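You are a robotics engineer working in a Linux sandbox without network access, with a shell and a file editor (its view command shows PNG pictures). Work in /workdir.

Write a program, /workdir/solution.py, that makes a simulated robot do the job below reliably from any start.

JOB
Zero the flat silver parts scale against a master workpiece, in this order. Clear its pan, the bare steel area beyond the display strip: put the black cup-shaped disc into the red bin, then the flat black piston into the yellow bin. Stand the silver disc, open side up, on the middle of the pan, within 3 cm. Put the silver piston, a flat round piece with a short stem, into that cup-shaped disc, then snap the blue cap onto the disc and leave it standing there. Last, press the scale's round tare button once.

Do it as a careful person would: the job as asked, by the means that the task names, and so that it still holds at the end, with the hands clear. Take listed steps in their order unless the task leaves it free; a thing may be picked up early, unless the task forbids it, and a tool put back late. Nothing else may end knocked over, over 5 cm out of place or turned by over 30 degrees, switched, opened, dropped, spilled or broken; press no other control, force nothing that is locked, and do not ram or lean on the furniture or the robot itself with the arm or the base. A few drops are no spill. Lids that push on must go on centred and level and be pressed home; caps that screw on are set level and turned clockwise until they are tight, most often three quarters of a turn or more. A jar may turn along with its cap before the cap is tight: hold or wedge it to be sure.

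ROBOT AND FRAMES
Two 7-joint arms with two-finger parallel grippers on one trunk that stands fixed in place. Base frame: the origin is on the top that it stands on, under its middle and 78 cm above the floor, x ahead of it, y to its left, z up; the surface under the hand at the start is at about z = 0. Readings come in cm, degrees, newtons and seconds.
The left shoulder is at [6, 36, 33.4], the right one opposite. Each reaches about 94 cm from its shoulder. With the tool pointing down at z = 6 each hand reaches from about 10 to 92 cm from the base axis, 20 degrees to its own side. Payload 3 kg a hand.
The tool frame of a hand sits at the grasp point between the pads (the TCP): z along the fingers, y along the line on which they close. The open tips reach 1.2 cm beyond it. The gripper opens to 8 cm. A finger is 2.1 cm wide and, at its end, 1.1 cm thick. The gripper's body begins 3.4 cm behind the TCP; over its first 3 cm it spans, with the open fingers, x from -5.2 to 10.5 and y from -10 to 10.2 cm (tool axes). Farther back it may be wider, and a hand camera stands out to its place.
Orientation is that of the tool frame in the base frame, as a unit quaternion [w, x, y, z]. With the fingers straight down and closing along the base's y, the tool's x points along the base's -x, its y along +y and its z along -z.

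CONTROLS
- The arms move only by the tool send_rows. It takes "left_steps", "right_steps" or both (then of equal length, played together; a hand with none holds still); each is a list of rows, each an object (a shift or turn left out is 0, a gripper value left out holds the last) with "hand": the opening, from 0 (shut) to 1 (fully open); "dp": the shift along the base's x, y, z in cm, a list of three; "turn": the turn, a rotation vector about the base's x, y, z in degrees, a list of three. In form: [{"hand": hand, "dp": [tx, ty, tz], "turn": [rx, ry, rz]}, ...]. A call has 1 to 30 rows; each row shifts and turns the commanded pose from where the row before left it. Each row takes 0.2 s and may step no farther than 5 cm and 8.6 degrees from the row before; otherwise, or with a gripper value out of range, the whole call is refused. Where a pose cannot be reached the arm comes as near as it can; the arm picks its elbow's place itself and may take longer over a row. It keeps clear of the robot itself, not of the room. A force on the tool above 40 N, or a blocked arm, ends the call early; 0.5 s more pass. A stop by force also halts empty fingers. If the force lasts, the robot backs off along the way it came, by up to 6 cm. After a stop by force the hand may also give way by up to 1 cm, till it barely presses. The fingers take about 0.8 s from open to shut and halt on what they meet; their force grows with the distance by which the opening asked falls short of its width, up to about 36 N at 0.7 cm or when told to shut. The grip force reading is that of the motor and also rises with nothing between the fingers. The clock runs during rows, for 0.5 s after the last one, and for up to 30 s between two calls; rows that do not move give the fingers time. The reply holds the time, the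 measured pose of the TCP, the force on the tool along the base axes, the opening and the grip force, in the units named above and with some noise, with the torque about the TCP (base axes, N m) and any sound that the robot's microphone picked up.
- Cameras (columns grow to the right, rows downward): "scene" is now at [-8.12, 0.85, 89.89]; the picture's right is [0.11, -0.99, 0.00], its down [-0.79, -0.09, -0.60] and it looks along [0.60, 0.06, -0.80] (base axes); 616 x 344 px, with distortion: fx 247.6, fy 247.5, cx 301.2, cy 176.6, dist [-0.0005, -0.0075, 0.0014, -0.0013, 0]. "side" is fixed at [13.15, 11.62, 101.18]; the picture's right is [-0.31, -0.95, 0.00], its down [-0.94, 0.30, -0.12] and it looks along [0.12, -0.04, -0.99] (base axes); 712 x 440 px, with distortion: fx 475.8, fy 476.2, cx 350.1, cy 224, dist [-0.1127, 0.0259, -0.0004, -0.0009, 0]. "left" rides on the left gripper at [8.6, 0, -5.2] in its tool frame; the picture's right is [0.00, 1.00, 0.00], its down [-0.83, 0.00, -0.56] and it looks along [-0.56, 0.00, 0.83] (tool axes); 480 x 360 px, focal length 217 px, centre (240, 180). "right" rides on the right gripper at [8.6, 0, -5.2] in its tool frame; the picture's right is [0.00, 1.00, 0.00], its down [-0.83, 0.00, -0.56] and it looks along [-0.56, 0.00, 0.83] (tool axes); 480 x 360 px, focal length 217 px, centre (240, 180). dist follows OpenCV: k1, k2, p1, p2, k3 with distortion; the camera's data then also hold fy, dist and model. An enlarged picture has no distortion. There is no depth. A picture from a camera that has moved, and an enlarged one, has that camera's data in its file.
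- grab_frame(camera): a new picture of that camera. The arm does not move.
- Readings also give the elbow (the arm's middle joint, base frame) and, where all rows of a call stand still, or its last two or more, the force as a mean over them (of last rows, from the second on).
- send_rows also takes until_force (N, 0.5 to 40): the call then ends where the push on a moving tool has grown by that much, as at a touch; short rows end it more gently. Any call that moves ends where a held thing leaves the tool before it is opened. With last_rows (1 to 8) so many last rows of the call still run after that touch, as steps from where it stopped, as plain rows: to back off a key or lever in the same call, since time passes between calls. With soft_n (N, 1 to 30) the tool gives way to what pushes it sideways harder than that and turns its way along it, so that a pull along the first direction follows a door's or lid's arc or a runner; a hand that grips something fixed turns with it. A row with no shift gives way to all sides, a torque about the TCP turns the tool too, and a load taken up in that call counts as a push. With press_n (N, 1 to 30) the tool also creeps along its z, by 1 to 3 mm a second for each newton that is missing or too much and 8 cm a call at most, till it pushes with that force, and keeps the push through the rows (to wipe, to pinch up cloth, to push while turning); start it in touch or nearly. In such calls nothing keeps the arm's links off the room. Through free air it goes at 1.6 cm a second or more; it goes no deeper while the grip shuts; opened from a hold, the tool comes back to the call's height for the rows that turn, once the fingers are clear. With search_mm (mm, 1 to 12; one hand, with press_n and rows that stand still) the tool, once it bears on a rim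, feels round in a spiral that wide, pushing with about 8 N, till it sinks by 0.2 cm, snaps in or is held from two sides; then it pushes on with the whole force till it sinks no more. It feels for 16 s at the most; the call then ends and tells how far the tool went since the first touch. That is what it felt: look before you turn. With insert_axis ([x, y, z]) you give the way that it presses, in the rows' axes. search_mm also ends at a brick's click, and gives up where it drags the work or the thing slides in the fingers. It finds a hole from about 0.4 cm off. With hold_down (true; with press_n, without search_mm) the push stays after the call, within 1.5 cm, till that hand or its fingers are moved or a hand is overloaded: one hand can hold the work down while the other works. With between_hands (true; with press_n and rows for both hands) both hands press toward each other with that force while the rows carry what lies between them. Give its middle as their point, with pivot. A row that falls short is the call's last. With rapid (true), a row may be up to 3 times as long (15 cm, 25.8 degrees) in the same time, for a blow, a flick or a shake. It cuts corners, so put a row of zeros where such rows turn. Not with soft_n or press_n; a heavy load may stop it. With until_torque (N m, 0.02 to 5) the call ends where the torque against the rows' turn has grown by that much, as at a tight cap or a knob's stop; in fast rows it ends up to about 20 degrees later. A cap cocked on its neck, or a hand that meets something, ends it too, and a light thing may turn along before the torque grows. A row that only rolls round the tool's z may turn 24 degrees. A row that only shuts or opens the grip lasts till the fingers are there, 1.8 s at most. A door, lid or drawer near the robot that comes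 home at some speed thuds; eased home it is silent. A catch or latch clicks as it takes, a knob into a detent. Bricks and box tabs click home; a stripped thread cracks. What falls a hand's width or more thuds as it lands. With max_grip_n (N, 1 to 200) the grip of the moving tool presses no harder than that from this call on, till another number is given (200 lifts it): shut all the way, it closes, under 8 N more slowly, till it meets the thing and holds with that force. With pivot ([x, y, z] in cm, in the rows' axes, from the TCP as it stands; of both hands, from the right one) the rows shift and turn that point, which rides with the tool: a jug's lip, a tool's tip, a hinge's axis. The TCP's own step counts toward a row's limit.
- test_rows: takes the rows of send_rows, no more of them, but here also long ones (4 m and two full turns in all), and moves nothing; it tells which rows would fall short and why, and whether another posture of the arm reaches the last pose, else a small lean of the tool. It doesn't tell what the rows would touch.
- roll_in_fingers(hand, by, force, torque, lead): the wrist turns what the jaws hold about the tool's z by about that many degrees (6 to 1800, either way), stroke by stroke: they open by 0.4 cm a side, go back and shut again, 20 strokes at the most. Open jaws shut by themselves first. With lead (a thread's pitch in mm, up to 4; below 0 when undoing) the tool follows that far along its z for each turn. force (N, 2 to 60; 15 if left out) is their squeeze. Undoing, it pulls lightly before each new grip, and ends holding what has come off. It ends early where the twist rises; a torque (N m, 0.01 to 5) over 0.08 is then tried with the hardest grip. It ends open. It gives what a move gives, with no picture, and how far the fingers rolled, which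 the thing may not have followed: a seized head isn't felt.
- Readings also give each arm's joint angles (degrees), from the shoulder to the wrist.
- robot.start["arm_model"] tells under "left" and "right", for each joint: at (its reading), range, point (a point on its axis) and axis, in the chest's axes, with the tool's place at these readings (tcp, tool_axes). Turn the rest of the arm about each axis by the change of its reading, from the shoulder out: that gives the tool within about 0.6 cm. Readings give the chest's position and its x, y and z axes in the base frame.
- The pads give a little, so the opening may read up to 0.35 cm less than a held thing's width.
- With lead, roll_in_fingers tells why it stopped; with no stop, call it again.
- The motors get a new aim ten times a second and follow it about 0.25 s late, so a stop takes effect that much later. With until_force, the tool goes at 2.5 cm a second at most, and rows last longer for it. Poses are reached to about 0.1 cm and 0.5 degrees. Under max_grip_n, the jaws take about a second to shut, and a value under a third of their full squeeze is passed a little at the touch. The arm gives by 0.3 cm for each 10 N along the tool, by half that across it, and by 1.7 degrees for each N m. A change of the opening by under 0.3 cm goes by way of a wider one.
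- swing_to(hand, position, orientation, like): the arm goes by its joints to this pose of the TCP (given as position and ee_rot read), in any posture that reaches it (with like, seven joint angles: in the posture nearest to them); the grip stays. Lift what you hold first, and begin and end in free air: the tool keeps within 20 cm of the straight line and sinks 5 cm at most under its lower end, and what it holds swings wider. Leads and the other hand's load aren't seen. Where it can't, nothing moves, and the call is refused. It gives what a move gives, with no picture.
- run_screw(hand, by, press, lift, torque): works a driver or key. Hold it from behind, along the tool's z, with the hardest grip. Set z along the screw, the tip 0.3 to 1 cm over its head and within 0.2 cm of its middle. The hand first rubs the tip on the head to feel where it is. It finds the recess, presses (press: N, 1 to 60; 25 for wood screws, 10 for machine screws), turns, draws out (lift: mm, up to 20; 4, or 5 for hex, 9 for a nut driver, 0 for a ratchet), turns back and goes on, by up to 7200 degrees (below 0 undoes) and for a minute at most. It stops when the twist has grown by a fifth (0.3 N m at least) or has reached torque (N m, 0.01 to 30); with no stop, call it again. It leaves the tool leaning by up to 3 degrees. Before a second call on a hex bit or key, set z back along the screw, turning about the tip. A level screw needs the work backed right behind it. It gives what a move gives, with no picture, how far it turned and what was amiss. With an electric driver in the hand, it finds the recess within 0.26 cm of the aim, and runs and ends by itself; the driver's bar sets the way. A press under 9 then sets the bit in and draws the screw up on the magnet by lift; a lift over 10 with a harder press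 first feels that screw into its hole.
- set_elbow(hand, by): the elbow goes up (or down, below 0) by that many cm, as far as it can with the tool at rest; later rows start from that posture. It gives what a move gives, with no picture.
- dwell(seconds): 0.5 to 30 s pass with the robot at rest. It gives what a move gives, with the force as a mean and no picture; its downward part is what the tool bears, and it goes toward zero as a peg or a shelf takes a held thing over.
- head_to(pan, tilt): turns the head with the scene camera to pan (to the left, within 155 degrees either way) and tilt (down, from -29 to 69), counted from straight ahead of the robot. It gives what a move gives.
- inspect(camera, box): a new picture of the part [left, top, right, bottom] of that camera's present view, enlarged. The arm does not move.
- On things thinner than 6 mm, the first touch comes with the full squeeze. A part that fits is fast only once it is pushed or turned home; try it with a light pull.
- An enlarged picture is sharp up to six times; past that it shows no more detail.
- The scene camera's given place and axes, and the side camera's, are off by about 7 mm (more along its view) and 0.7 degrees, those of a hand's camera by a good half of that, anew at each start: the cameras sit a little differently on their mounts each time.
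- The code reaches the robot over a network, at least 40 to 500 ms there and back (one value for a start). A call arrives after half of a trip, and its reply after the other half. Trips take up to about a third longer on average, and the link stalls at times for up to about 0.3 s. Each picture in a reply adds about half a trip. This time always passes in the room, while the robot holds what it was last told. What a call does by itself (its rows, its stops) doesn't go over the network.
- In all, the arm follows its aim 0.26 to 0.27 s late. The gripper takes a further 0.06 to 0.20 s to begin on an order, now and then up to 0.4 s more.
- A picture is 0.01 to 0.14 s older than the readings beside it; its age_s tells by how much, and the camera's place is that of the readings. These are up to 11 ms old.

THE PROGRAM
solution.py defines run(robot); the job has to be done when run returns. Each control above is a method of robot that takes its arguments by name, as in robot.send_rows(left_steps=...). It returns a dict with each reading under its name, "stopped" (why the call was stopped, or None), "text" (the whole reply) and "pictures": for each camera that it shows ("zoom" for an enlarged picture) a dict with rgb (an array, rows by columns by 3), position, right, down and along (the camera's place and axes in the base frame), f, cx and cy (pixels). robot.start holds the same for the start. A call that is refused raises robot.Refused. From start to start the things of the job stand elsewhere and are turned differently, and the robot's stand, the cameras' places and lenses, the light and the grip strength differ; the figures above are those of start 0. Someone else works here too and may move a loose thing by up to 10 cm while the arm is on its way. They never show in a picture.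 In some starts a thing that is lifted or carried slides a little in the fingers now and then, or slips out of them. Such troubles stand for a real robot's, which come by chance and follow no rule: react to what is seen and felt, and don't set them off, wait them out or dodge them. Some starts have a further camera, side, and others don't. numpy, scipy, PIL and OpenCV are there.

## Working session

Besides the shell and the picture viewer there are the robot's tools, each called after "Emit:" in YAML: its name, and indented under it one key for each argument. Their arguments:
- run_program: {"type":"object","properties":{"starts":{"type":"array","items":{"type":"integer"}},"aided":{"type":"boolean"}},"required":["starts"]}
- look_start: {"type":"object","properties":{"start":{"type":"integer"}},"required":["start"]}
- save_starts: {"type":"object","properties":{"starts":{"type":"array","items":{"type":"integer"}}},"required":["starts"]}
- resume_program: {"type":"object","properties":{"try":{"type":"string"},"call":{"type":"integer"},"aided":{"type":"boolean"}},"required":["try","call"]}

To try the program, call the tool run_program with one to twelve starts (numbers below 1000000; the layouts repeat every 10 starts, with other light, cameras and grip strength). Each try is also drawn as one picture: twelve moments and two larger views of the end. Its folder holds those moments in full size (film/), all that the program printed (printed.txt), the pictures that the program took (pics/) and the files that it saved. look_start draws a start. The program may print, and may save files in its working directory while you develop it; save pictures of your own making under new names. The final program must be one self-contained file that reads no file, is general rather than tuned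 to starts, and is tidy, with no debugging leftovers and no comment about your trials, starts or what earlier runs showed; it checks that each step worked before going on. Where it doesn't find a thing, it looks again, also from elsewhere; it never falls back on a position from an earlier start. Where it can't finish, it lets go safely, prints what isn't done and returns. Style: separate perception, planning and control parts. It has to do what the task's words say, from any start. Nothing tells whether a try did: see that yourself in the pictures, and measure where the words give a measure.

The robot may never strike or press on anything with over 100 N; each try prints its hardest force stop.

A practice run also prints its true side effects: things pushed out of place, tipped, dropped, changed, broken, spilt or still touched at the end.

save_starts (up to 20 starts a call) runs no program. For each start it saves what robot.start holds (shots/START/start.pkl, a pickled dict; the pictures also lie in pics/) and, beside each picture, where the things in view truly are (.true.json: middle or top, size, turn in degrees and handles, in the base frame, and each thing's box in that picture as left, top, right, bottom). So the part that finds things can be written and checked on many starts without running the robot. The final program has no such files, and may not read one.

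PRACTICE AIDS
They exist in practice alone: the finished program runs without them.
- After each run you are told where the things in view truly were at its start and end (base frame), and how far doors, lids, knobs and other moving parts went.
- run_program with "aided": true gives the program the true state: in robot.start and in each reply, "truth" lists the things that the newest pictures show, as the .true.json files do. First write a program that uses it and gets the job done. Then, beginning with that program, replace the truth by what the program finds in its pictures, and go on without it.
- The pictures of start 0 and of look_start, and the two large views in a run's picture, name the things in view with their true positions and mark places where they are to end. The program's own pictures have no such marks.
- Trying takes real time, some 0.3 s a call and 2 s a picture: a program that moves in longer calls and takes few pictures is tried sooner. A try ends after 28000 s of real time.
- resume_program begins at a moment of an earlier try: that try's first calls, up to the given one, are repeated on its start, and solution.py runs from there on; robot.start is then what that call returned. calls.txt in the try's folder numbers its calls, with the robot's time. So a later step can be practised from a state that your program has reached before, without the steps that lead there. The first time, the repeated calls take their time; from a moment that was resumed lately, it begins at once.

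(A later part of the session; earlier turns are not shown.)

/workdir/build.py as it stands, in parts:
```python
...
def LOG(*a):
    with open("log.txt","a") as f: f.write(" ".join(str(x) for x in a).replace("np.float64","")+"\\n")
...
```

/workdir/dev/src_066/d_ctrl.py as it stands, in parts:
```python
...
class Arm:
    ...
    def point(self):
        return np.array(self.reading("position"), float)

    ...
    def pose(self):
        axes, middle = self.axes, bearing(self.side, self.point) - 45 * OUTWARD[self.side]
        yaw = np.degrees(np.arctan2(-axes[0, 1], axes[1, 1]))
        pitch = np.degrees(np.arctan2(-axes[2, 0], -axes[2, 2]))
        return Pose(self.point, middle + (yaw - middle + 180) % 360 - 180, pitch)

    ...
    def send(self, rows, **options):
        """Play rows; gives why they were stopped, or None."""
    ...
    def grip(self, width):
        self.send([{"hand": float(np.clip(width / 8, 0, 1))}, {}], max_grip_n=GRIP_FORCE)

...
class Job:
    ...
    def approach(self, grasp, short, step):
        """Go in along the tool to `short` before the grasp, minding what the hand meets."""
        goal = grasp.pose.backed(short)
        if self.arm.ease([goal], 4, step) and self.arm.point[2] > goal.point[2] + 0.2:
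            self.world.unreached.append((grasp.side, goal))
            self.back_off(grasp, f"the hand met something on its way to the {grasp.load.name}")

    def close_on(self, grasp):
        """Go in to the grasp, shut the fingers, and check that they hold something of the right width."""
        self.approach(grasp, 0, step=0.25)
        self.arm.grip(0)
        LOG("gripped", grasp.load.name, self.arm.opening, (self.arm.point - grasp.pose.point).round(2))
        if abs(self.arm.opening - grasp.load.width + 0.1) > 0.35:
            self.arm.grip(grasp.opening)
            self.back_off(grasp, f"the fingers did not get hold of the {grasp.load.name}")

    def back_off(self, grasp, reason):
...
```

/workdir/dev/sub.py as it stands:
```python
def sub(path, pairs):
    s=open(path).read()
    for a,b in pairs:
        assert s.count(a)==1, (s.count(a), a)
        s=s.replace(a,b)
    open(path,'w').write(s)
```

```bash
cd /workdir && cat src/c_plan.py
```

```text
# ======================================================================================
# Planning
# ======================================================================================

SHOULDERS = {"left": np.array([6.0, 36.0, 33.4]), "right": np.array([6.0, -36.0, 33.4])}
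OUTWARD = {"left": 1, "right": -1}
HOVER = 7.0         # from this far back along the tool, the hand looks at its work
TRAVEL_HEIGHT = 8.0     # an empty hand keeps its fingertips above the bins
MOST_SLIDE = 1.6    # a part that slides farther down in the fingers falls out
MARGIN = 0.5        # kept round what has been seen, where there is room for it
TIGHT_MARGIN = 0.15
LOW_PITCHES = (-50, 30)     # how far the hand can lean with its fingertips near the table
# How the hand looks at a part to measure its camera's mount: turn, distance, and how far it aims aside.
CAMERA_CHECK_LOOKS = ((0, 17, 0), (-85, 10, 2), (-85, 5, 0), (0, 9, -3), (85, 10, -2), (85, 5, 0), (0, 5, 0))

# The conveyor and what stands by it, as boxes in the pallet's frame.
STATION = (((-5.75, -9.25, 14.5), (5.75, 9.25, 15.2)),      # pallet
           ((-4.8, -8, 10.8), (4.8, 8, 14.5)),              # its carrier
           ((-5.2, -8.4, 15.2), (5.2, 8.4, 17.4)),          # workpieces on it
           ((-4.5, -9, 0), (3, -2.5, 10.8)),                # leg
           ((-2.5, -9, 6), (60, 80, 11)),                   # beams
           ((-9.5, 22, 0), (-2, 30, 13.5)),                 # sensor bracket
           ((-21, 31, 0), (-8, 56, 7)),                     # control panel
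           ((-12.7, 33, 0), (-8.3, 37.3, 8.7)))             # emergency stop
CAMERA_POLE = ((-12, -2.5, 0), (6.5, 2.5, 100))
ARM_BASE_RADIUS, ARM_BASE_TOP = 10.3, 42.0      # with the room that the robot keeps round itself

# The left hand and wrist without the fingers, as boxes in the tool frame; the right ones mirror them.
HAND = (((-3.2, -10.2, -9.5), (3.2, 10.2, -3.4)),
        ((-5.2, -3.2, -8.0), (-3.2, 3.2, -3.8)),
        ((7.2, -1.3, -7.8), (10.5, 1.3, -4.2)),
        ((3.2, -1.3, -9.5), (9.0, 1.3, -6.0)),
        ((-5.0, 3.0, -15.0), (5.0, 9.5, -10.3)),
        ((-0.8, -10.8, -12.8), (0.8, -4.0, -7.0)))
WRIST = ((4.5, -15.5, -9.5), (5.6, -20.0, -15.5))           # radius, back, front
# The hand's underside bulges beside the fingers. A grasp with room to spare keeps that off the bins' rims too.
BULGES = (((-1.5, 3.0, -3.4), (1.5, 7.4, -2.4)), ((-1.5, -7.4, -3.4), (1.5, -3.0, -2.4)))


@dataclass(frozen=True)
class Pose:
    """A pose of the tool: pointing down, leant toward its heading by `pitch`, turned by `yaw`."""
    point: np.ndarray
    yaw: float = 0.0
    pitch: float = 0.0

    @property
    def axes(self):
        (c, d), (s, t) = np.cos(np.radians([self.yaw, self.pitch])), np.sin(np.radians([self.yaw, self.pitch]))
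        return np.array([[-c * d, -s, c * t], [-s * d, c, s * t], [-t, 0, -d]])

    def shifted(self, shift):
        return replace(self, point=self.point + shift)

    def backed(self, distance):
        return self.shifted(-distance * self.axes[:, 2])

    def backed_to(self, z):
        return self.backed(max(z - self.point[2], 0) / -self.axes[2, 2])

    def raised_to(self, z):
        return self.shifted(max(z - self.point[2], 0) * UP)


HAND_POINTS = np.vstack([box_points(*box) for box in HAND] + [tube_points(*tube) for tube in WRIST])


@dataclass(frozen=True)
class Load:
    """A part in the fingers: its foot and its axis in the tool frame, and its width between the pads."""
    name: str
    foot: np.ndarray
    axis: np.ndarray
    width: float

    def points(self):
        points = np.vstack([tube_points(*solid[1:]) for solid in SHAPES[self.name].solids])
        return self.foot + points @ frame_about(self.axis).T

    @property
    def upright_pitch(self):
        """The lean of the tool at which the part stands upright."""
        return float(np.degrees(np.arctan2(-self.axis[0], -self.axis[2])))

    def pose_for(self, foot, yaw, pitch):
        """The pose that brings the part's foot to this place."""
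        return Pose(foot - Pose(foot, yaw, pitch).axes @ self.foot, yaw, pitch)


def planned_load(name, pitch):
    """How a standing part sits in fingers that take it with this lean."""
    shape, lean = SHAPES[name], np.radians(abs(pitch))
    height = max(shape.grip_height, shape.tip_height + FINGER_TIP * np.cos(lean) + 1.05 * np.sin(lean))
    axis = UP @ Pose(UP, 0, pitch).axes
    return Load(name, -height * axis, axis, shape.grip_width)


def tipped_load(name, axis, pose, waist):
    """A tipped part in the fingers, taken to stand the way it will be let go of: a black one as it lies,
    any other turned back as far as the hand can."""
    shape = SHAPES[name]
    load = Load(name, (waist - pose.point) @ pose.axes, axis @ pose.axes, 2 * shape.radius)
    pitch = pose.pitch if shape.colour == "black" else np.clip(load.upright_pitch, *LOW_PITCHES)
    axes = replace(pose, pitch=pitch).axes
    x, y, z = axes @ load.foot
    lowest = min(z - shape.waist_height(axes @ load.axis), -FINGER_TIP - 0.7)
    return replace(load, foot=[x, y, lowest] @ axes, axis=UP @ axes)


def tool_points(side, opening, load=None):
    """Points on the hand, its fingers and its load, in the tool frame."""
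    parts = [HAND_POINTS * [1, OUTWARD[side], 1]] + [box_points(*box) for box in finger_boxes(opening)]
    return np.vstack(parts + ([load.points()] if load else []))


class Obstacles:
    """Everything known but the named parts, as upright boxes and cylinders, widened for safety."""

    def __init__(self, world, without=(), margin=MARGIN):
        origin = Place(0, 0, 0)
        solids = [(origin, (-200, -200, -10), (200, 200, 0), 0), (origin, *CAMERA_POLE, 0)]
        solids += [(Place(x, y, 0), (0, 0, 0), (0, 0, ARM_BASE_TOP), ARM_BASE_RADIUS) for x, y, _ in SHOULDERS.values()]
        if world.pallet:
            solids += [(world.pallet, lower - 0.8 * margin * UP, upper + 0.8 * margin * UP, margin)
                       for lower, upper in STATION]
        if world.scale:
            solids.append((world.scale, (*np.negative(SCALE_HALF), 0), (*SCALE_HALF, SCALE_TOP), 0.6 * margin))
        x, y = BIN_HALF
        for place in world.bins.values():
            solids += [(place, (*lower, 0), (*upper, BIN_TOP), margin) for lower, upper in (
                ((-x, -y), (x, 0.3 - y)), ((-x, y - 0.3), (x, y)), ((-x, -y), (0.3 - x, y)), ((x - 0.3, -y), (x, y)))]
        solids += [(Place(*foot[:2], 0), (0, 0, 0), (0, 0, foot[2] + SHAPES[name].height), SHAPES[name].radius + 0.2)
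                   for name, foot in world.parts.items() if name not in without]
        middles = [np.add(lower, upper) / 2 for _, lower, upper, _ in solids]
        self.middle = np.array([solid[0].point(middle, middle[2]) for solid, middle in zip(solids, middles)])
        self.axes = np.array([turned(solid[0].yaw) for solid in solids])
        self.half = np.array([np.subtract(upper, lower) / 2 for _, lower, upper, _ in solids])
        self.margin = np.array([solid[3] for solid in solids])
        self.unreached = world.unreached

    def bar(self, side, pose):
        """Whether the arm has already failed to reach much the same pose."""
        return any(side == arm and flat_distance(pose.point, other.point) < 4
                   and abs(pose.yaw - other.yaw) < 15 and abs(pose.pitch - other.pitch) < 8
                   for arm, other in self.unreached)

    def distances(self, points, which=slice(None), height_weight=1.0):
        """How far each point is from each obstacle; below zero inside it."""
        out = np.abs((points - self.middle[which, None]) @ self.axes[which]) - self.half[which, None]
        beside = (np.hypot(np.maximum(out[..., 0], 0), np.maximum(out[..., 1], 0))
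                  + np.minimum(np.maximum(out[..., 0], out[..., 1]), 0) - self.margin[which, None])
        above = height_weight * out[..., 2]
        return np.hypot(np.maximum(beside, 0), np.maximum(above, 0)) + np.minimum(np.maximum(beside, above), 0)

    def gaps(self, pose, points, height_weight=1.0):
        """How far the tool's points stay from each obstacle. Heights are known best and may count for more."""
        gaps = self.distances(pose.backed(8).point[None])[:, 0] - 14
        near = gaps < 2
        gaps[near] = self.distances(pose.point + points @ pose.axes.T, near, height_weight).min(1)
        return gaps


def bearing(side, point):
    """The direction in which a point lies from a shoulder."""
    return float(np.degrees(np.arctan2(*(point - SHOULDERS[side])[1::-1])))


def strain(side, pose):
    """What a pose costs the arm; infinite beyond its reach or its wrist's travel, or close by the other shoulder."""
    along = pose.axes[:, 2]
    flange = pose.point - 20.7 * along - SHOULDERS[side]
    inward = along * (flange @ along) - flange
    wrist = flange + 8.8 * inward / np.linalg.norm(inward)
    span, room = np.linalg.norm(wrist), np.linalg.norm(wrist + SHOULDERS[side] * [0, 2, 0])
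    twist = OUTWARD[side] * (bearing(side, pose.point) - pose.yaw)
    if not (23 < span < 70.5 and -105 < twist < 170 and room > 21):
        return np.inf
    return max(30 - span, 0) + 0.5 * max(span - 65, 0) + (twist / 110) ** 2 + max(25 - room, 0)


def headings(side, point):
    """The yaws that are tried for the hand at a point."""
    return 10.0 * np.round(bearing(side, point) / 10) + np.arange(-170, 171, 10)


def best_stance(side, obstacles, points, options, approach=(0, 1.5, 3, 5, HOVER, 10, 13)):
    """Of the (cost, pose) options, the cheapest once reach and room along its approach are counted."""
    ranked = [(cost + max(strain(side, pose), strain(side, pose.backed(min(approach[-1], HOVER + 2)))), pose)
              for cost, pose in options if not obstacles.bar(side, pose)]
    best = (np.inf, None)
    for cost, pose in sorted(ranked, key=lambda option: option[0]):
        if cost >= best[0]:
            break
        gaps = np.inf
        for some, distance in itertools.product((points[::13], points), approach):
            gaps = np.minimum(gaps, obstacles.gaps(pose.backed(distance), some, 2.0))
            if gaps.min() < -0.02:
                break
        else:
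            cost += 1.5 * np.sum(np.maximum(1.5 - gaps, 0) ** 2)
            best = min(best, (cost, pose), key=lambda option: option[0])
    return best


def bin_spots(place):
    """Places for a part's foot in a bin, each with its cost: off the middle or above the floor is worse."""
    return [(0.3 * abs(along) + 1.2 * drop, place.point((along, 0), BIN_FLOOR + drop))
            for along in (0, -2, 2, -3.5, 3.5) for drop in (0, 1, 2)]


def free_spots(world, near):
    """Level places on the table or the pan with nothing else near by, each with its cost."""
    points = Grid(near, 14, 2.0).points().reshape(-1, 3)
    points[:, 2] = world.floor(points)
    room = Obstacles(world).distances(points + 0.05 * UP, height_weight=100).min(0)
    level = world.scale.covers(points, SCALE_HALF, -2.5) & (world.scale.local(points)[:, 0] > -2) | (points[:, 2] == 0)
    return [(0.3 * flat_distance(point, near) - gap, point) for point, gap in zip(points[level], room[level])
            if gap > 2.6 and all(flat_distance(point, other) > 5 for other in world.taken)]


def is_in_station(world, place):
    """Whether a place lies inside the conveyor's leg or one of its fittings."""
    return world.pallet and any(np.all(np.diff([lower, world.pallet.local(place + UP), upper], axis=0) > 0)
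                                for lower, upper in STATION)


def is_open_ground(world, place):
    """Whether nothing known stands on or over a place, nor is it on the scale's display strip."""
    on_strip = world.scale.covers(place, SCALE_HALF) and world.scale.local(place)[0] < DISPLAY[0] + 2
    crowded = any(flat_distance(place, foot) < SHAPES[name].radius + 0.9 for name, foot in world.parts.items())
    return not on_strip and not crowded and Obstacles(world).distances(place + np.outer([1, 5.6, 9, 13], UP)).min() > 0


def plan_release(side, world, load, spots, yaw, tilt):
    """The pose in which the hand lets go of its load on one of the (cost, foot) spots,
    with about this yaw, and with the load tilted by no more than `tilt`."""
    options = [(cost + 0.01 * abs(heading - yaw) + 0.15 * abs(lean),
                load.pose_for(foot, heading, load.upright_pitch + lean))
               for cost, foot in spots for heading in headings(side, foot) for lean in np.arange(-tilt, tilt + 1, 10)]
    obstacles = Obstacles(world, [load.name, *world.parts_at(spots[0][1])])
    return best_stance(side, obstacles, tool_points(side, load.width + 1.0), options)


@dataclass(frozen=True)
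class Grasp:
    """Which hand takes a part, in which pose, how far opened, with what margin, and how it will hold it."""
    side: str
    pose: Pose
    opening: float
    margin: float
    load: Load

    def shifted(self, shift):
        return replace(self, pose=self.pose.shifted(shift))

    def is_free(self, world, foot):
        obstacles = Obstacles(world, world.parts_at(foot), self.margin)
        return obstacles.gaps(self.pose, tool_points(self.side, self.opening)).min() > -0.3 * self.margin - 0.02


def plan_grasp(world, name, spots, tilt, side_costs):
    """The grasp with which a part is best taken to one of the spots, or None. Where it is cramped,
    the fingers open less, the hand leans more and the margins shrink."""
    shape, foot = SHAPES[name], world.parts[name]
    for spare, more_lean, margin, bulges in ((1.8, 0, MARGIN, BULGES), (0.9, 10, MARGIN, BULGES),
                                             (0.8, 10, TIGHT_MARGIN, ())):
        obstacles, opening = Obstacles(world, world.parts_at(foot), margin), shape.grip_width + spare
        pitches = sorted(np.arange(-shape.usual_lean - more_lean, shape.usual_lean + more_lean + 1, 5), key=abs)
        least, best = np.inf, None
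        for side, pitch in itertools.product(sorted(side_costs, key=side_costs.get), pitches):
            cost, load = side_costs[side] + 0.12 * abs(pitch), planned_load(name, pitch)
            if cost < least:
                options = [(cost, load.pose_for(foot, yaw, pitch)) for yaw in headings(side, foot)]
                points = np.vstack([tool_points(side, opening), *(box_points(*box) for box in bulges)])
                cost, pose = best_stance(side, obstacles, points, options)
            if cost < least:
                cost += plan_release(side, world, load, spots, pose.yaw, tilt)[0]
            if cost < least:
                least, best = cost, Grasp(side, pose, opening, margin, load)
        if best:
            return best
    return None


def plan_pickup(world, name, side_costs):
    """The grasp across the waist of a tipped part, or None. The hand leans so that it can turn the part well back."""
    shape, place, axis = SHAPES[name], world.parts[name], world.tipped[name]
    waist, opening = place + shape.waist_height(axis) * UP, 2 * shape.radius + 1.0
    obstacles, plans = Obstacles(world, [name], TIGHT_MARGIN), []
    for side, side_cost in side_costs.items():
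        along = np.degrees(np.arctan2(axis[1], axis[0])) + np.arange(-360, 361, 180)
        yaws, options = along if abs(axis[2]) < 0.99 else headings(side, place), []
        for yaw, pitch in itertools.product(yaws, range(*LOW_PITCHES, 5)):
            pose = Pose(waist, yaw, pitch)
            turn = tipped_load(name, axis, pose, waist).upright_pitch - pitch
            options += [(side_cost + 0.1 * abs(pitch) - 0.3 * abs(turn) + 2 * abs(aside) + 2 * back,
                         pose.shifted(pose.axes @ [aside, 0, -back]))
                        for aside in (0, -0.5, 0.5) for back in (0, 0.4, 0.8)]
        plans.append((*best_stance(side, obstacles, tool_points(side, opening), options), side))
    _, pose, side = min(plans, key=lambda plan: plan[0])
    return pose and Grasp(side, pose, opening, TIGHT_MARGIN, tipped_load(name, axis, pose, waist))


@dataclass(frozen=True)
class Entry:
    """How a part goes into the silver disc: how deep, how far it draws the disc along, and at what leans."""
    depth: float
    draw: float
    leans: tuple


ENTRIES = {"silver piston": Entry(0.6, 1.1, (20, -20, 15, -15, 10, -10)), "blue cap": Entry(0.38, 0.5, (10, -10))}


def entry_way(load, mouth, yaw, lean):
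    """Poses that lead a load into the bore of a loose cup. A close fit is entered at a lean: its low edge dips
    in and draws the cup along, which centres it, while it is set upright and sunk. Then the cup is drawn back."""
    entry, toward = ENTRIES[load.name], -np.sign(lean) * turned(yaw)[:, 0]

    def pose(drawn, below, angle):
        """With the low edge so far beyond the wall of the bore, and so far below its mouth."""
        cos, sin = np.cos(np.radians(angle)), abs(np.sin(np.radians(angle)))
        foot = mouth + (drawn + BORE_RADIUS * (1 - cos)) * toward + (BORE_RADIUS * sin - below) * UP
        return load.pose_for(foot, yaw, load.upright_pitch + angle)

    dip = 0.08 + 0.008 * abs(lean)
    return [pose(-0.6, -0.6, lean), pose(-0.6, dip, lean), pose(0.1, dip, lean), pose(0.87 * entry.draw, dip, 0),
            pose(entry.draw, entry.depth, 0), pose(0, entry.depth, 0)]


def plan_entry(side, world, load, mouth, yaw):
    """The way into the bore at the best lean for which there is room, or else straight down."""
    def cost(lean):
        """A large lean is best, and one that draws the cup toward the pan's middle."""
        outward = np.sign(lean) * turned(yaw)[:, 0] @ (world.pan_middle() - mouth)
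        return -abs(lean) + 0.05 * abs(load.upright_pitch + lean) + 1.5 * outward

    obstacles, points = Obstacles(world, world.parts_at(mouth)), tool_points(side, load.width)
    for lean in sorted(ENTRIES[load.name].leans, key=cost):
        way = entry_way(load, mouth, yaw, lean)
        most_strain = strain(side, way[-1]) + 2
        if all(strain(side, pose) < most_strain and obstacles.gaps(pose, points).min() > 0.2 for pose in way):
            return way
    return entry_way(load, mouth, yaw, 0)


def plan_press(world, point, opening, side_costs):
    """The arm and the pose with which the shut fingertips, or one of the open ones, best rest on a point."""
    def resting(yaw, pitch):
        tip = (0, -opening / 2 - 0.55, FINGER_TIP) if opening else (0.9 * np.clip(pitch / 10, -1, 1), 0, FINGER_TIP)
        return Pose(point - Pose(point, yaw, pitch).axes @ tip, yaw, pitch)

    obstacles, most_lean = Obstacles(world, world.parts_at(point)), 5 if opening else 15
    plans = [(*best_stance(side, obstacles, tool_points(side, opening),
                           [(cost + 0.3 * abs(pitch), resting(yaw, pitch))
                            for yaw in headings(side, point) for pitch in range(-most_lean, most_lean + 1, 5)]), side)
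             for side, cost in side_costs.items()]
    _, pose, side = min(plans, key=lambda plan: plan[0])
    return side, pose


def plan_look(side, world, point, yaw, opening, distance=HOVER + 2):
    """A free pose from which the hand's camera sees a point from near by, with about this yaw."""
    options = [(0.03 * abs(heading - yaw) + 0.1 * abs(pitch) + 0.3 * more,
                Pose(point, heading, pitch).backed(distance + more))
               for heading in headings(side, point) for pitch in (0, -15, 15) for more in (0, 4, 8, 14)]
    return best_stance(side, Obstacles(world), tool_points(side, opening), options, approach=(0, 3, 6))[1]


def plan_survey(side, world, vantage):
    """A free pose near a vantage point from which the hand's camera looks down on the table, or None."""
    options = [(0.1 * abs(pitch + 15) + 0.02 * abs(yaw) + 0.2 * abs(dx) + 0.2 * abs(dy),
                Pose(np.add(vantage, (dx, dy, 0.0)), yaw, pitch))
               for dx, dy, yaw, pitch in itertools.product((0, 6, 12), (0, -8, 8), (0, -30, 30), (-15, -25, 0))]
    return best_stance(side, Obstacles(world), tool_points(side, 8), options, approach=(0,))[1]


def plan_camera_check(side, world, opening, tried):
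    """The part that stands most freely within the arm's reach, best one not yet tried,
    and poses that see it from several sides."""
    obstacles = Obstacles(world)

    def merit(name):
        foot = world.parts[name]
        covered = any(world.parts[other][2] > foot[2] for other in world.parts_at(foot))
        room = min(obstacles.distances(foot[None] + 14 * UP).min(), foot[0] - 3, 11)
        effort = strain(side, Pose(foot + 9 * UP, bearing(side, foot))) + 3 * tried.count(name)
        unfit = covered or name in world.tipped or world.in_bins(foot)
        return room + 3 * SHAPES[name].radius - 2 * effort - 100 * unfit

    name = max(world.parts, key=merit)
    top = world.parts[name] + SHAPES[name].height * UP
    poses = []
    for turn, distance, aside in CAMERA_CHECK_LOOKS:
        yaw = bearing(side, top) - 20 * OUTWARD[side] + turn
        poses.append(plan_look(side, world, top + turned(yaw) @ [abs(aside), aside, 0], yaw, opening, distance))
    return name, [pose for pose in poses if pose is not None]


def sweep(start, goal, pivot=None):
    """Poses from one to another, on a straight line or on an arc round a shoulder."""
    count = int(max(np.linalg.norm(goal.point - start.point) / 1.2, abs(goal.yaw - start.yaw) / 5,
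                    abs(goal.pitch - start.pitch) / 4)) + 1
    ends = np.array([[*pose.point, pose.yaw, pose.pitch] for pose in (start, goal)])
    if pivot is not None:
        spokes = (ends[:, :2] - pivot[:2]) @ [1, 1j]
        ends[:, 0], ends[:, 1] = np.abs(spokes), np.angle(spokes)
    values = np.linspace(ends[0], ends[1], count + 1)[1:]
    if pivot is not None:
        values[:, :2] = pivot[:2] + values[:, :1] * np.column_stack([np.cos(values[:, 1]), np.sin(values[:, 1])])
    return [Pose(value[:3], value[3], value[4]) for value in values]


def crossings(side, start, goal):
    """Ways from one pose to another: straight, round the shoulder, round either corner, and off to a side."""
    yield sweep(start, goal)
    yield sweep(start, goal, SHOULDERS[side])
    for first, second in ((start, goal), (goal, start)):
        corner = Pose(np.array([first.point[0], second.point[1], max(start.point[2], goal.point[2])]),
                      (start.yaw + goal.yaw) / 2, (start.pitch + goal.pitch) / 2)
        yield sweep(start, corner) + sweep(corner, goal)
    for aside in ((6, 0, 0), (-6, 0, 0), (0, 8, 0), (0, -8, 0), (14, 0, 0)):
        first, second = start.shifted(aside), goal.shifted(aside)
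        yield sweep(start, first) + sweep(first, second) + sweep(second, goal)


def plan_routes(side, world, opening, load, start, goal, lowest):
    """Free ways, the lowest first and none lower than `lowest`: up or back along the tool, across, and in again.
    On the way across, there is room for a load to slide down in the fingers."""
    def free(poses, points, room):
        return all(obstacles.gaps(pose, points).min() > room for pose in poses)

    obstacles, tool = Obstacles(world), tool_points(side, opening, load)
    sagging = np.vstack([tool, load.points() - MOST_SLIDE * load.axis]) if load else tool
    tightest = min(obstacles.gaps(pose, tool).min() for pose in (start, goal))
    lifts = (Pose.backed_to, Pose.raised_to) if max(abs(start.pitch), abs(goal.pitch)) > 2 else (Pose.raised_to,)
    for more, lift in itertools.product((0, 0.7, 1.5, 2.5, 3.5, 5, 7, 10, 13, 16, 20, 25), lifts):
        leave, arrive = lift(start, lowest + more), lift(goal, lowest + more)
        out, into = sweep(start, leave), sweep(arrive, goal)
        if free((leave, arrive), sagging, 0.3) and free(out + into, tool, min(tightest - 0.1, 0.2)):
            for across in crossings(side, leave, arrive):
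                if all(strain(side, pose) < np.inf for pose in across[2:]) and free(across, sagging, 0.3):
                    yield out + across + into


def plan_detours(side, world, opening, load, start, goal, lowest):
    """Free ways that begin with a step aside, for a hand that cannot rise where it is, beside the other arm."""
    def routes(first, last, height, most):
        return list(itertools.islice(plan_routes(side, world, opening, load, first, last, height), most))

    for ahead, outward in ((5, 5), (8, 0), (0, 8)):
        aside = start.raised_to(TRAVEL_HEIGHT).shifted((ahead, outward * OUTWARD[side], 0))
        if Obstacles(world).gaps(aside, tool_points(side, opening, load)).min() > 0.3:
            for out, on in itertools.product(routes(start, aside, TRAVEL_HEIGHT, 1), routes(aside, goal, lowest, 3)):
                yield out + on
```

```bash
cd /workdir && ls -d */ | head -30; ls -d */067* 2>/dev/null | head -3; f=$(ls -d */067_start176* | head -1); grep -v "^J " $f/log.txt | cut -c1-220 | sed -n 1,60p; echo; grep -h "gripped black piston\|gripped silver piston" */06[67]_start*/log.txt | cut -c1-120
```

```text
dev/
pics/
runs/
shots/
src/
start0/
runs/067_start167
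runs/067_start168
runs/067_start169
pallet (28.5,4.8,-12) 0.21
sight blue cap [40.8 -6.3  0. ] -> [40.65 -6.25  0.41] 0.73
sight black disc [27.15  0.85  1.8 ] -> [27.14  0.88  1.81] 0.73
sight black piston [35.45  5.65  1.8 ] -> [35.49  5.67  2.26] 0.68
sight silver disc [19.8 17.3  0. ] -> [19.83 17.36  0.09] 0.66
sight silver piston [40.8  9.7  0. ] -> [40.89  9.87 -0.36] 0.68
survey (31, 0, 28) (30.2,5.8,0) None {'red': (38.3,29.1,338), 'yellow': (42.0,-18.9,108)} {'blue cap': [40.9, -6.3, 0.0], 'black disc': [27.1, 0.9, 1.8], 'black piston': [35.6, 5.7, 1.8], 'silver disc': [19.8, 17.4, 0.0]
pallet (49.8,9.5,0) 0.61
survey (53, 4, 36) (30.2,5.8,0) (49.8,9.5,0) {'red': (39.1,28.0,336), 'yellow': (41.8,-19.0,106)} {'blue cap': [40.9, -6.3, 0.0], 'black disc': [27.1, 0.9, 1.8], 'black piston': [35.6, 5.7, 1.8], 'silver disc': [19.8, 17
plan black disc ('right', Pose(point=array([27.1425394 ,  0.87763432,  3.86409989]), yaw=(20.0), pitch=(10.0)), 5.8)
calibrated black disc right [ 0.04 -0.35  0.11] [-0.41  0.23  0.44] [0.03 0.08 0.07 0.08 0.15 0.18 0.06]
follow red (38.3,29.6,339) 0.96 0.0
follow yellow (41.7,-18.7,107) 0.58 0.0
scale (30.1,6.0,0) 0.59 0.6
sight black disc [27.14  0.88  1.8 ] -> [26.97  1.07  1.82] 0.73
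sight black disc [26.98  1.08  1.8 ] -> [26.94  1.11  1.85] 0.73
gripped black disc 3.9 [-0.04  0.06  0.06]
follow red (38.1,29.1,338) 0.99 0.05
scale (30.8,5.1,-3) 0.0 0.11
follow red (38.2,29.0,338) 0.99 0.0
scale (30.3,5.8,-1) 0.0 0.08
bin pose Pose(point=array([37.58124876, 28.65651199,  4.28612592]), yaw=(40.0), pitch=(30.275759527929637)) right
set down [ 0.14  0.13 -0.2 ] Pose(point=array([37.58124876, 28.65651199,  4.28612592]), yaw=(40.0), pitch=(30.275759527929637))
follow red (38.3,29.1,337) 1.0 0.0
scale (30.2,6.9,3) 0.02 0.12
sight black disc [38.29 29.26  0.3 ] -> [38.73 29.4   0.31] 0.74
plan black piston ('right', Pose(point=array([35.64900789,  5.74532297,  3.77      ]), yaw=(10.0), pitch=(0.0)), 2.6)
follow red (40.2,31.1,256) 0.58 0.0
scale (30.1,6.1,0) 0.27 0.27
sight black piston [35.65  5.75  1.8 ] -> [35.46  5.91  1.84] 0.63
sight black piston [35.49  5.91  1.8 ] -> [35.99  6.41  1.82] 0.09
SETBACK the black piston was no longer under the fingers [35.41  5.83 10.91] 129.4 
plan black piston ('right', Pose(point=array([35.48863189,  5.91190905,  3.77      ]), yaw=(10.0), pitch=(0.0)), 2.6)
follow red (40.2,31.1,68) 0.63 0.0
scale (30.1,6.1,1) 0.27 0.28
sight black piston [35.49  5.91  1.8 ] -> [36.16  7.01  0.65] 0.1
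sight black piston [31.19 11.11  1.8 ] -> [31.09 11.05  2.34] 0.79
survey ((35.48863189070632), (5.911909047000818), 24) (30.1,6.0,0) (49.8,9.5,0) {'red': (38.4,29.2,338), 'yellow': (41.6,-18.7,108)} {'blue cap': [40.9, -6.3, 0.0], 'silver disc': [19.8, 17.4, 0.0], 'silver piston': [40.
plan black piston ('right', Pose(point=array([31.14324144, 11.14895949,  3.77      ]), yaw=(60.0), pitch=(0.0)), 2.6)
follow red (37.7,31.1,95) 0.36 0.0
scale (30.0,6.1,0) 0.38 0.38
sight black piston [31.14 11.15  1.8 ] -> [31.08 11.13  1.85] 0.58
sight black piston [31.1  11.16  1.8 ] -> [31.08 11.13  1.8 ] 0.62
TEXT stopped in row 1 (right hand): the force on the tool passed its limit at 40 N (the readings are from after the stop); the commanded pose is now the measured one [] [31.03 11.1   3.62] 2.16
gripped black piston 2.16 [-0.05 -0.03 -0.15]
SETBACK the fingers did not get hold of the black piston [31.13 11.2  10.64] 158.9 
plan black piston ('right', Pose(point=array([31.09780922, 11.16299438,  3.77      ]), yaw=(60.0), pitch=(0.0)), 2.6)
follow red (37.6,31.2,95) 0.33 0.0
scale (30.0,6.2,0) 0.37 0.37
sight black piston [31.1  11.16  1.8 ] -> [30.92 11.24  1.9 ] 0.57
sight black piston [30.95 11.3   1.8 ] -> [30.96 11.28  1.81] 0.62
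gripped black piston 0.67 [ 0.   -0.02 -0.08]
follow yellow (41.6,-18.5,107) 1.0 0.0
scale (30.0,5.4,-3) 0.01 0.1
bin pose Pose(point=array([ 41.61805879, -18.68572692,   2.18995579]), yaw=(20.0), pitch=(-0.1668132102990338)) right
set down [ 0.13  0.1  -0.02] Pose(point=array([ 41.61805879, -18.68572692,   2.18995579]), yaw=(20.0), pitch=(-0.1668132102990338))
follow yellow (41.6,-18.5,107) 1.0 0.0
scale (30.1,5.7,1) 0.11 0.12
sight black piston [ 41.76 -18.58   0.3 ] -> [ 41.83 -18.68   0.49] 0.64
plan silver disc ('right', Pose(point=array([19.82223297, 17.40856875,  2.        ]), yaw=(80.0), pitch=(0.0)), 5.8)

gripped black piston 0.63 [ 0.03 -0.03 -0.06]
gripped silver piston 0.67 [-0.03  0.05 -0.03]
gripped black piston 0.65 [-0.01  0.04 -0.06]
gripped silver piston 0.68 [-0.03  0.01 -0.1 ]
gripped black piston 0.64 [-0.04 -0.06  0.03]
gripped silver piston 0.67 [ 0.07 -0.02 -0.1 ]
gripped black piston 0.64 [-0.07  0.03  0.08]
gripped silver piston 0.69 [-0.04  0.05 -0.05]
gripped black piston 0.65 [-0.05 -0.05 -0.02]
gripped silver piston 0.67 [ 0.    0.   -0.07]
gripped black piston 0.68 [-0.08  0.01 -0.02]
gripped silver piston 0.66 [-0.03  0.03  0.05]
gripped black piston 0.63 [ 0.02 -0.06  0.04]
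gripped silver piston 0.66 [-0.11  0.    0.01]
gripped black piston 0.67 [ 0.05  0.05 -0.01]
gripped silver piston 0.65 [-0.    0.04  0.06]
gripped black piston 0.65 [-0.04  0.05  0.01]
gripped silver piston 0.66 [-0.01  0.02 -0.01]
gripped black piston 0.65 [ 0.04  0.06 -0.  ]
gripped silver piston 0.66 [0.05 0.04 0.07]
gripped black piston 0.65 [ 0.04 -0.02  0.03]
gripped silver piston 0.66 [ 0.08 -0.09  0.13]
gripped black piston 0.67 [0.08 0.03 0.  ]
gripped silver piston 0.67 [0.06 0.07 0.05]
gripped black piston 0.64 [-0.01  0.03  0.07]
gripped silver piston 0.63 [-0.06  0.05  0.01]
gripped black piston 0.67 [-0.05 -0.05  0.05]
gripped silver piston 0.66 [ 0.04 -0.02  0.05]
gripped black piston 0.67 [-0.06  0.01  0.06]
gripped silver piston 0.66 [0.01 0.04 0.01]
gripped black piston 0.66 [-0.05 -0.07 -0.05]
gripped silver piston 0.66 [-0.05 -0.06 -0.02]
gripped black piston 0.63 [0.16 0.07 0.04]
gripped silver piston 0.67 [0.03 0.04 0.03]
gripped black piston 0.67 [-0.05  0.03  0.02]
gripped silver piston 0.68 [-0.01 -0.08  0.04]
gripped black piston 0.67 [-0.13 -0.08  0.15]
gripped silver piston 0.64 [-0.01 -0.12 -0.03]
gripped black piston 0.65 [-0.03 -0.01  0.14]
gripped silver piston 0.67 [-0.04 -0.02 -0.02]
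gripped black piston 0.65 [-0.04  0.02 -0.01]
gripped silver piston 0.66 [ 0.01 -0.07  0.02]
gripped black piston 2.16 [-0.05 -0.03 -0.15]
gripped black piston 0.67 [ 0.   -0.02 -0.08]
gripped silver piston 0.65 [-0.03  0.06  0.  ]
gripped black piston 0.69 [ 0.07 -0.15 -0.08]
gripped silver piston 0.67 [ 0.07 -0.08  0.  ]
gripped black piston 0.66 [ 0.03 -0.12  0.12]
gripped silver piston 0.68 [-0.    0.07 -0.03]
```

```bash
cd /workdir && f=runs/067_start176; grep -n "" $f/log.txt | grep -B8 -A6 "TEXT stopped" | cut -c1-200; head -c 1500 $f/calls.txt; python - <<'E'
import re,glob,numpy as np
z=[]
for f in glob.glob('/workdir/runs/0[4-6]*_start*/log.txt'):
    for l in open(f):
        m=re.match(r'gripped (black|silver) piston ([\d.]+) \[(.*)\]',l)
        if m:
            v=[float(x) for x in m.group(3).split()]
            z.append((v[2],float(m.group(2)),f))
z.sort()
print(len(z), np.std([a[0] for a in z]), np.mean([a[0] for a in z]))
for a in z[:14]: print(a)
for a in z[-8:]: print(a)
E
```

```text
74:J right [30, 23, 30, 130, -21, 32, 17] [31.2, 11.1, 10.7]
75:follow red (37.7,31.1,95) 0.36 0.0
76:scale (30.0,6.1,0) 0.38 0.38
77:sight black piston [31.14 11.15  1.8 ] -> [31.08 11.13  1.85] 0.58
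78:J right [35, 30, 24, 128, -28, 27, 22] [31.1, 11.2, 5.3]
79:sight black piston [31.1  11.16  1.8 ] -> [31.08 11.13  1.8 ] 0.62
80:J right [36, 32, 23, 127, -30, 26, 23] [31.0, 11.1, 3.6]
81:J right [36, 32, 22, 128, -30, 25, 23] [31.0, 11.1, 3.6]
82:TEXT stopped in row 1 (right hand): the force on the tool passed its limit at 40 N (the readings are from after the stop); the commanded pose is now the measured one [] [31.03 11.1   3.62] 2.16
83:gripped black piston 2.16 [-0.05 -0.03 -0.15]
84:J right [36, 32, 22, 127, -30, 25, 23] [31.0, 11.1, 3.6]
85:J right [30, 23, 30, 130, -21, 32, 16] [31.1, 11.2, 10.6]
86:SETBACK the fingers did not get hold of the black piston [31.13 11.2  10.64] 158.9 
87:plan black piston ('right', Pose(point=array([31.09780922, 11.16299438,  3.77      ]), yaw=(60.0), pitch=(0.0)), 2.6)
88:J right [30, 23, 30, 130, -21, 32, 16] [31.1, 11.2, 10.6]
1 1.2 s send_rows
2 2.5 s send_rows
3 2.6 s test_rows
4 6.5 s send_rows
5 6.7 s test_rows
6 10.9 s send_rows
7 11.1 s grab_frame
8 11.3 s inspect
9 11.5 s inspect
10 11.8 s inspect
11 12.0 s inspect
12 13.9 s inspect
13 14.8 s inspect
14 16.1 s inspect
15 17.1 s inspect
16 18.3 s inspect
17 18.9 s test_rows
18 22.4 s send_rows
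19 22.6 s grab_frame
20 33.8 s send_rows
21 34.1 s test_rows
22 38.8 s send_rows
23 39.0 s inspect
24 39.6 s test_rows
25 44.7 s send_rows
26 44.8 s inspect
27 45.8 s test_rows
28 48.4 s send_rows
29 48.6 s inspect
30 49.3 s test_rows
31 54.3 s send_rows
32 54.5 s inspect
33 55.2 s test_rows
34 60.3 s send_rows
35 60.5 s inspect
36 61.4 s test_rows
37 64.0 s send_rows
38 64.2 s inspect
39 65.0 s test_rows
40 70.1 s send_rows
41 70.2 s inspect
42 72.9 s send_rows
43 73.0 s test_rows
44 77.1 s send_rows
45 77.2 s grab_frame
46 77.9 s inspect
47 81.1 s send_rows
48 81.3 s inspect
49 84.0 s send_rows
50 86.1 s send_rows
51 86.9 s test_rows
52 93.6 s send_rows
53 94.5 s send_rows
54 94.6 s grab_frame
55 95.7 s test_rows
56 98.0 s send_rows
57 98.1 s grab_frame
58 103.2 s send_rows
59 106.3 s send_rows
60 107.5 s send_rows
61 109.2 s send_rows
62 109.4 s test_rows
63 112.9 s send_rows
64 113.0 s grab_frame
65 113.5 s inspect
66 116.1 s send_rows
67 116.3 s test_rows
68 122.7 s send_rows
69 122.9 s grab_frame
70 123.4 s inspect
71 126.7 s send_rows
72 126.8 s inspect
73 129.4 s send_rows
74 130.8 s send_rows
75 130.9 s test_rows
76 132.8 s send_rows
77 132.9 s302 0.06743407360308955 0.012152317880794695
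(-0.16, 0.67, '/workdir/runs/058_start106/log.txt')
(-0.15, 0.66, '/workdir/runs/056_start123/log.txt')
(-0.15, 2.16, '/workdir/runs/067_start176/log.txt')
(-0.13, 0.68, '/workdir/runs/046_start98/log.txt')
(-0.13, 0.68, '/workdir/runs/058_start102/log.txt')
(-0.13, 2.72, '/workdir/runs/044_start10/log.txt')
(-0.12, 0.64, '/workdir/runs/049_start105/log.txt')
(-0.11, 0.65, '/workdir/runs/046_start88/log.txt')
(-0.11, 0.65, '/workdir/runs/065_start104/log.txt')
(-0.11, 0.66, '/workdir/runs/045_start84/log.txt')
(-0.1, 0.62, '/workdir/runs/049_start109/log.txt')
(-0.1, 0.67, '/workdir/runs/066_start157/log.txt')
(-0.1, 0.68, '/workdir/runs/066_start156/log.txt')
(-0.09, 0.62, '/workdir/runs/052_start112/log.txt')
(0.15, 0.67, '/workdir/runs/067_start173/log.txt')
(0.16, 0.64, '/workdir/runs/065_start106/log.txt')
(0.16, 0.68, '/workdir/runs/040_start19/log.txt')
(0.17, 0.55, '/workdir/runs/044_start12/log.txt')
(0.17, 2.64, '/workdir/runs/044_start19/log.txt')
(0.18, 0.65, '/workdir/runs/065_start102/log.txt')
(0.21, 0.68, '/workdir/runs/043_start12/log.txt')
(0.28, 2.68, '/workdir/runs/040_start19/log.txt')
```

```bash
cd /workdir && python - <<'E'
exec(open('dev/sub.py').read())
sub('src/d_ctrl.py',[('''        self.approach(grasp, 0, step=0.25)
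        self.arm.grip(0)
''','''        self.approach(grasp, 0, step=0.25)
        too_low = grasp.pose.point[2] - self.arm.point[2]
        if too_low > 0.06:
            self.arm.send([{"dp": [0, 0, too_low]}, {}])
            LOG("raised", round(too_low, 2), (self.arm.point - grasp.pose.point).round(2))
        self.arm.grip(0)
''')])
E
python build.py && cp -r src dev/src_068 && grep -n "too_low" solution.py; cat build.py; grep -v "^J " runs/067_start168/log.txt | cut -c1-260 | awk '/TEST/{c++; if(c>4) next} {print}' | sed -n 20,60p
```

```text
1631:        too_low = grasp.pose.point[2] - self.arm.point[2]
1632:        if too_low > 0.06:
1633:            self.arm.send([{"dp": [0, 0, too_low]}, {}])
1634:            LOG("raised", round(too_low, 2), (self.arm.point - grasp.pose.point).round(2))
import re,sys
s=''.join(open('/workdir/src/'+f).read() for f in ('a_head.py','b_see.py','c_plan.py','d_ctrl.py'))
if 'final' in sys.argv:
    s=re.sub(r'^ *LOG\(.*\n','',s,flags=re.M); s=re.sub(r'^.*# LOG\n\n?','',s,flags=re.M)
else:
    s+='''

def LOG(*a):
    with open("log.txt","a") as f: f.write(" ".join(str(x) for x in a).replace("np.float64","")+"\\n")
def DUMP(*a):
    import pickle
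    with open("dump.pkl","ab") as f: pickle.dump(a,f)
def run(robot):
    for side in SHOULDERS:
        if side not in robot.start["pictures"]: robot.start["pictures"][side]=robot.grab_frame(camera=side)["pictures"][side]
    Job(robot).run()
'''
    if 'extra' in sys.argv: s+=open('/workdir/src/z_extra.py').read()
open('/workdir/solution.py','w').write(s)
bin pose Pose(point=array([23.5517723 , 17.55050018,  3.50914364]), yaw=(100.0), pitch=(-9.976822931809672)) right
set down [-0.2   0.13 -0.26] Pose(point=array([23.5517723 , 17.55050018,  3.50914364]), yaw=(100.0), pitch=(-9.976822931809672))
follow red (23.7,18.7,203) 1.0 0.0
scale (-3.8,-33.2,2) 0.0 0.06
sight black disc [23.26 18.1   0.3 ] -> [23.22 17.8   0.36] 0.7
plan black piston ('left', Pose(point=array([22.9436781 , -4.61613563,  3.77      ]), yaw=(-70.0), pitch=(0.0)), 2.6)
calibrated blue cap left [-0.11 -0.08 -0.4 ] [-0.15 -0.17  0.35] [0.07 0.12 0.25 0.08 0.27 0.28 0.09]
follow yellow (27.8,-33.4,136) 0.19 0.0
scale (21.3,-7.9,0) 0.65 0.64
sight black piston [22.94 -4.62  1.8 ] -> [23.21 -4.45  1.77] 0.45
sight black piston [23.2  -4.43  1.8 ] -> [23.16 -4.4   1.8 ] 0.66
gripped black piston 0.67 [-0.05 -0.05  0.05]
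TEST left Pose(point=array([ 28.36206503, -34.62919343,   2.32008018]), yaw=(-80.0), pitch=(0.4743218024762122)) left hand would fall short: row 25 (row 25: the arm would meet the other arm; short by 1.2 cm and 0.0 degrees; another posture of the arm reaches t
TEST left Pose(point=array([ 28.36206503, -34.62919343,   2.32008018]), yaw=(-80.0), pitch=(0.4743218024762122)) left hand would fall short: row 26 (row 26: the arm would meet the other arm; short by 1.2 cm and 0.0 degrees; another posture of the arm reaches t
TEST left Pose(point=array([ 28.36206503, -34.62919343,   2.32008018]), yaw=(-80.0), pitch=(0.4743218024762122)) left hand would fall short: row 24 (row 24: the arm would meet the other arm; short by 1.2 cm and 0.0 degrees; another posture of the arm reaches t
TEST left Pose(point=array([ 28.36206503, -34.62919343,   2.32008018]), yaw=(-80.0), pitch=(0.4743218024762122)) left hand would fall short: row 25 (row 25: the arm would meet the other arm; short by 1.2 cm and 0.0 degrees; another posture of the arm reaches t
no way Pose(point=array([23.11, -4.45,  3.82]), yaw=(-70.10692878559784), pitch=(0.4743218024762122)) Pose(point=array([ 28.36206503, -34.62919343,   9.22008018]), yaw=(-80.0), pitch=(0.4743218024762122))
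no way Pose(point=array([23.11, -4.45,  3.82]), yaw=(-70.10692878559784), pitch=(0.4743218024762122)) Pose(point=array([ 28.37689871, -34.62227637,   9.22008018]), yaw=(-50.0), pitch=(0.4743218024762122))
no way Pose(point=array([23.11, -4.45,  3.82]), yaw=(-70.10692878559784), pitch=(0.4743218024762122)) Pose(point=array([ 28.38395724, -34.61386434,   9.22008018]), yaw=(-30.0), pitch=(0.4743218024762122))
follow yellow (27.1,-35.9,219) 0.99 0.0
scale (9.2,-20.8,-1) 0.0 0.03
bin pose Pose(point=array([ 28.35657446, -34.27841019,   4.29488119]), yaw=(-90.0), pitch=(10.474321802476211)) left
set down [ 0.01 -0.08 -0.25] Pose(point=array([ 28.35657446, -34.27841019,   4.29488119]), yaw=(-90.0), pitch=(10.474321802476211))
follow yellow (27.0,-35.9,219) 0.98 0.0
scale (9.0,-20.9,-2) 0.01 0.03
sight black piston [ 28.37 -34.68   0.3 ] -> [ 28.29 -34.58   0.34] 0.68
plan silver disc ('left', Pose(point=array([14.70916442,  6.0143433 ,  2.        ]), yaw=(-120.0), pitch=(-5.0)), 5.8)
scale (21.3,-7.6,-1) 0.22 0.22
sight silver disc [14.71  6.01  0.  ] -> [14.79  6.37 -0.06] 0.57
sight silver disc [14.81  6.4   0.  ] -> [14.8   6.36 -0.03] 0.66
gripped silver disc 3.89 [0.12 0.03 0.  ]
load silver disc [-0.11 -0.08  0.04] 0.3 0.68
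scale (21.4,-7.9,0) 0.4 0.4
set down [ 0.06 -0.03 -0.04] Pose(point=array([23.3157196 , -7.82621264,  3.84448235]), yaw=(-120.0), pitch=(-4.929113039596488))
sight silver disc [23.22 -7.98  1.8 ] -> [23.27 -7.94  1.76] 0.63
follow yellow (29.4,-36.1,297) 0.66 0.0
scale (21.4,-7.9,0) 0.66 0.66
on pan silver disc 0.08
plan silver piston ('left', Pose(point=array([39.15792502,  0.26493627,  2.2567523 ]), yaw=(0.0), pitch=(20.0)), 2.6)
scale (21.9,-7.8,1) 0.06 0.05
sight silver piston [39.16  0.26  0.  ] -> [ 3.973e+01  5.700e-01 -1.000e-02] 0.58
```

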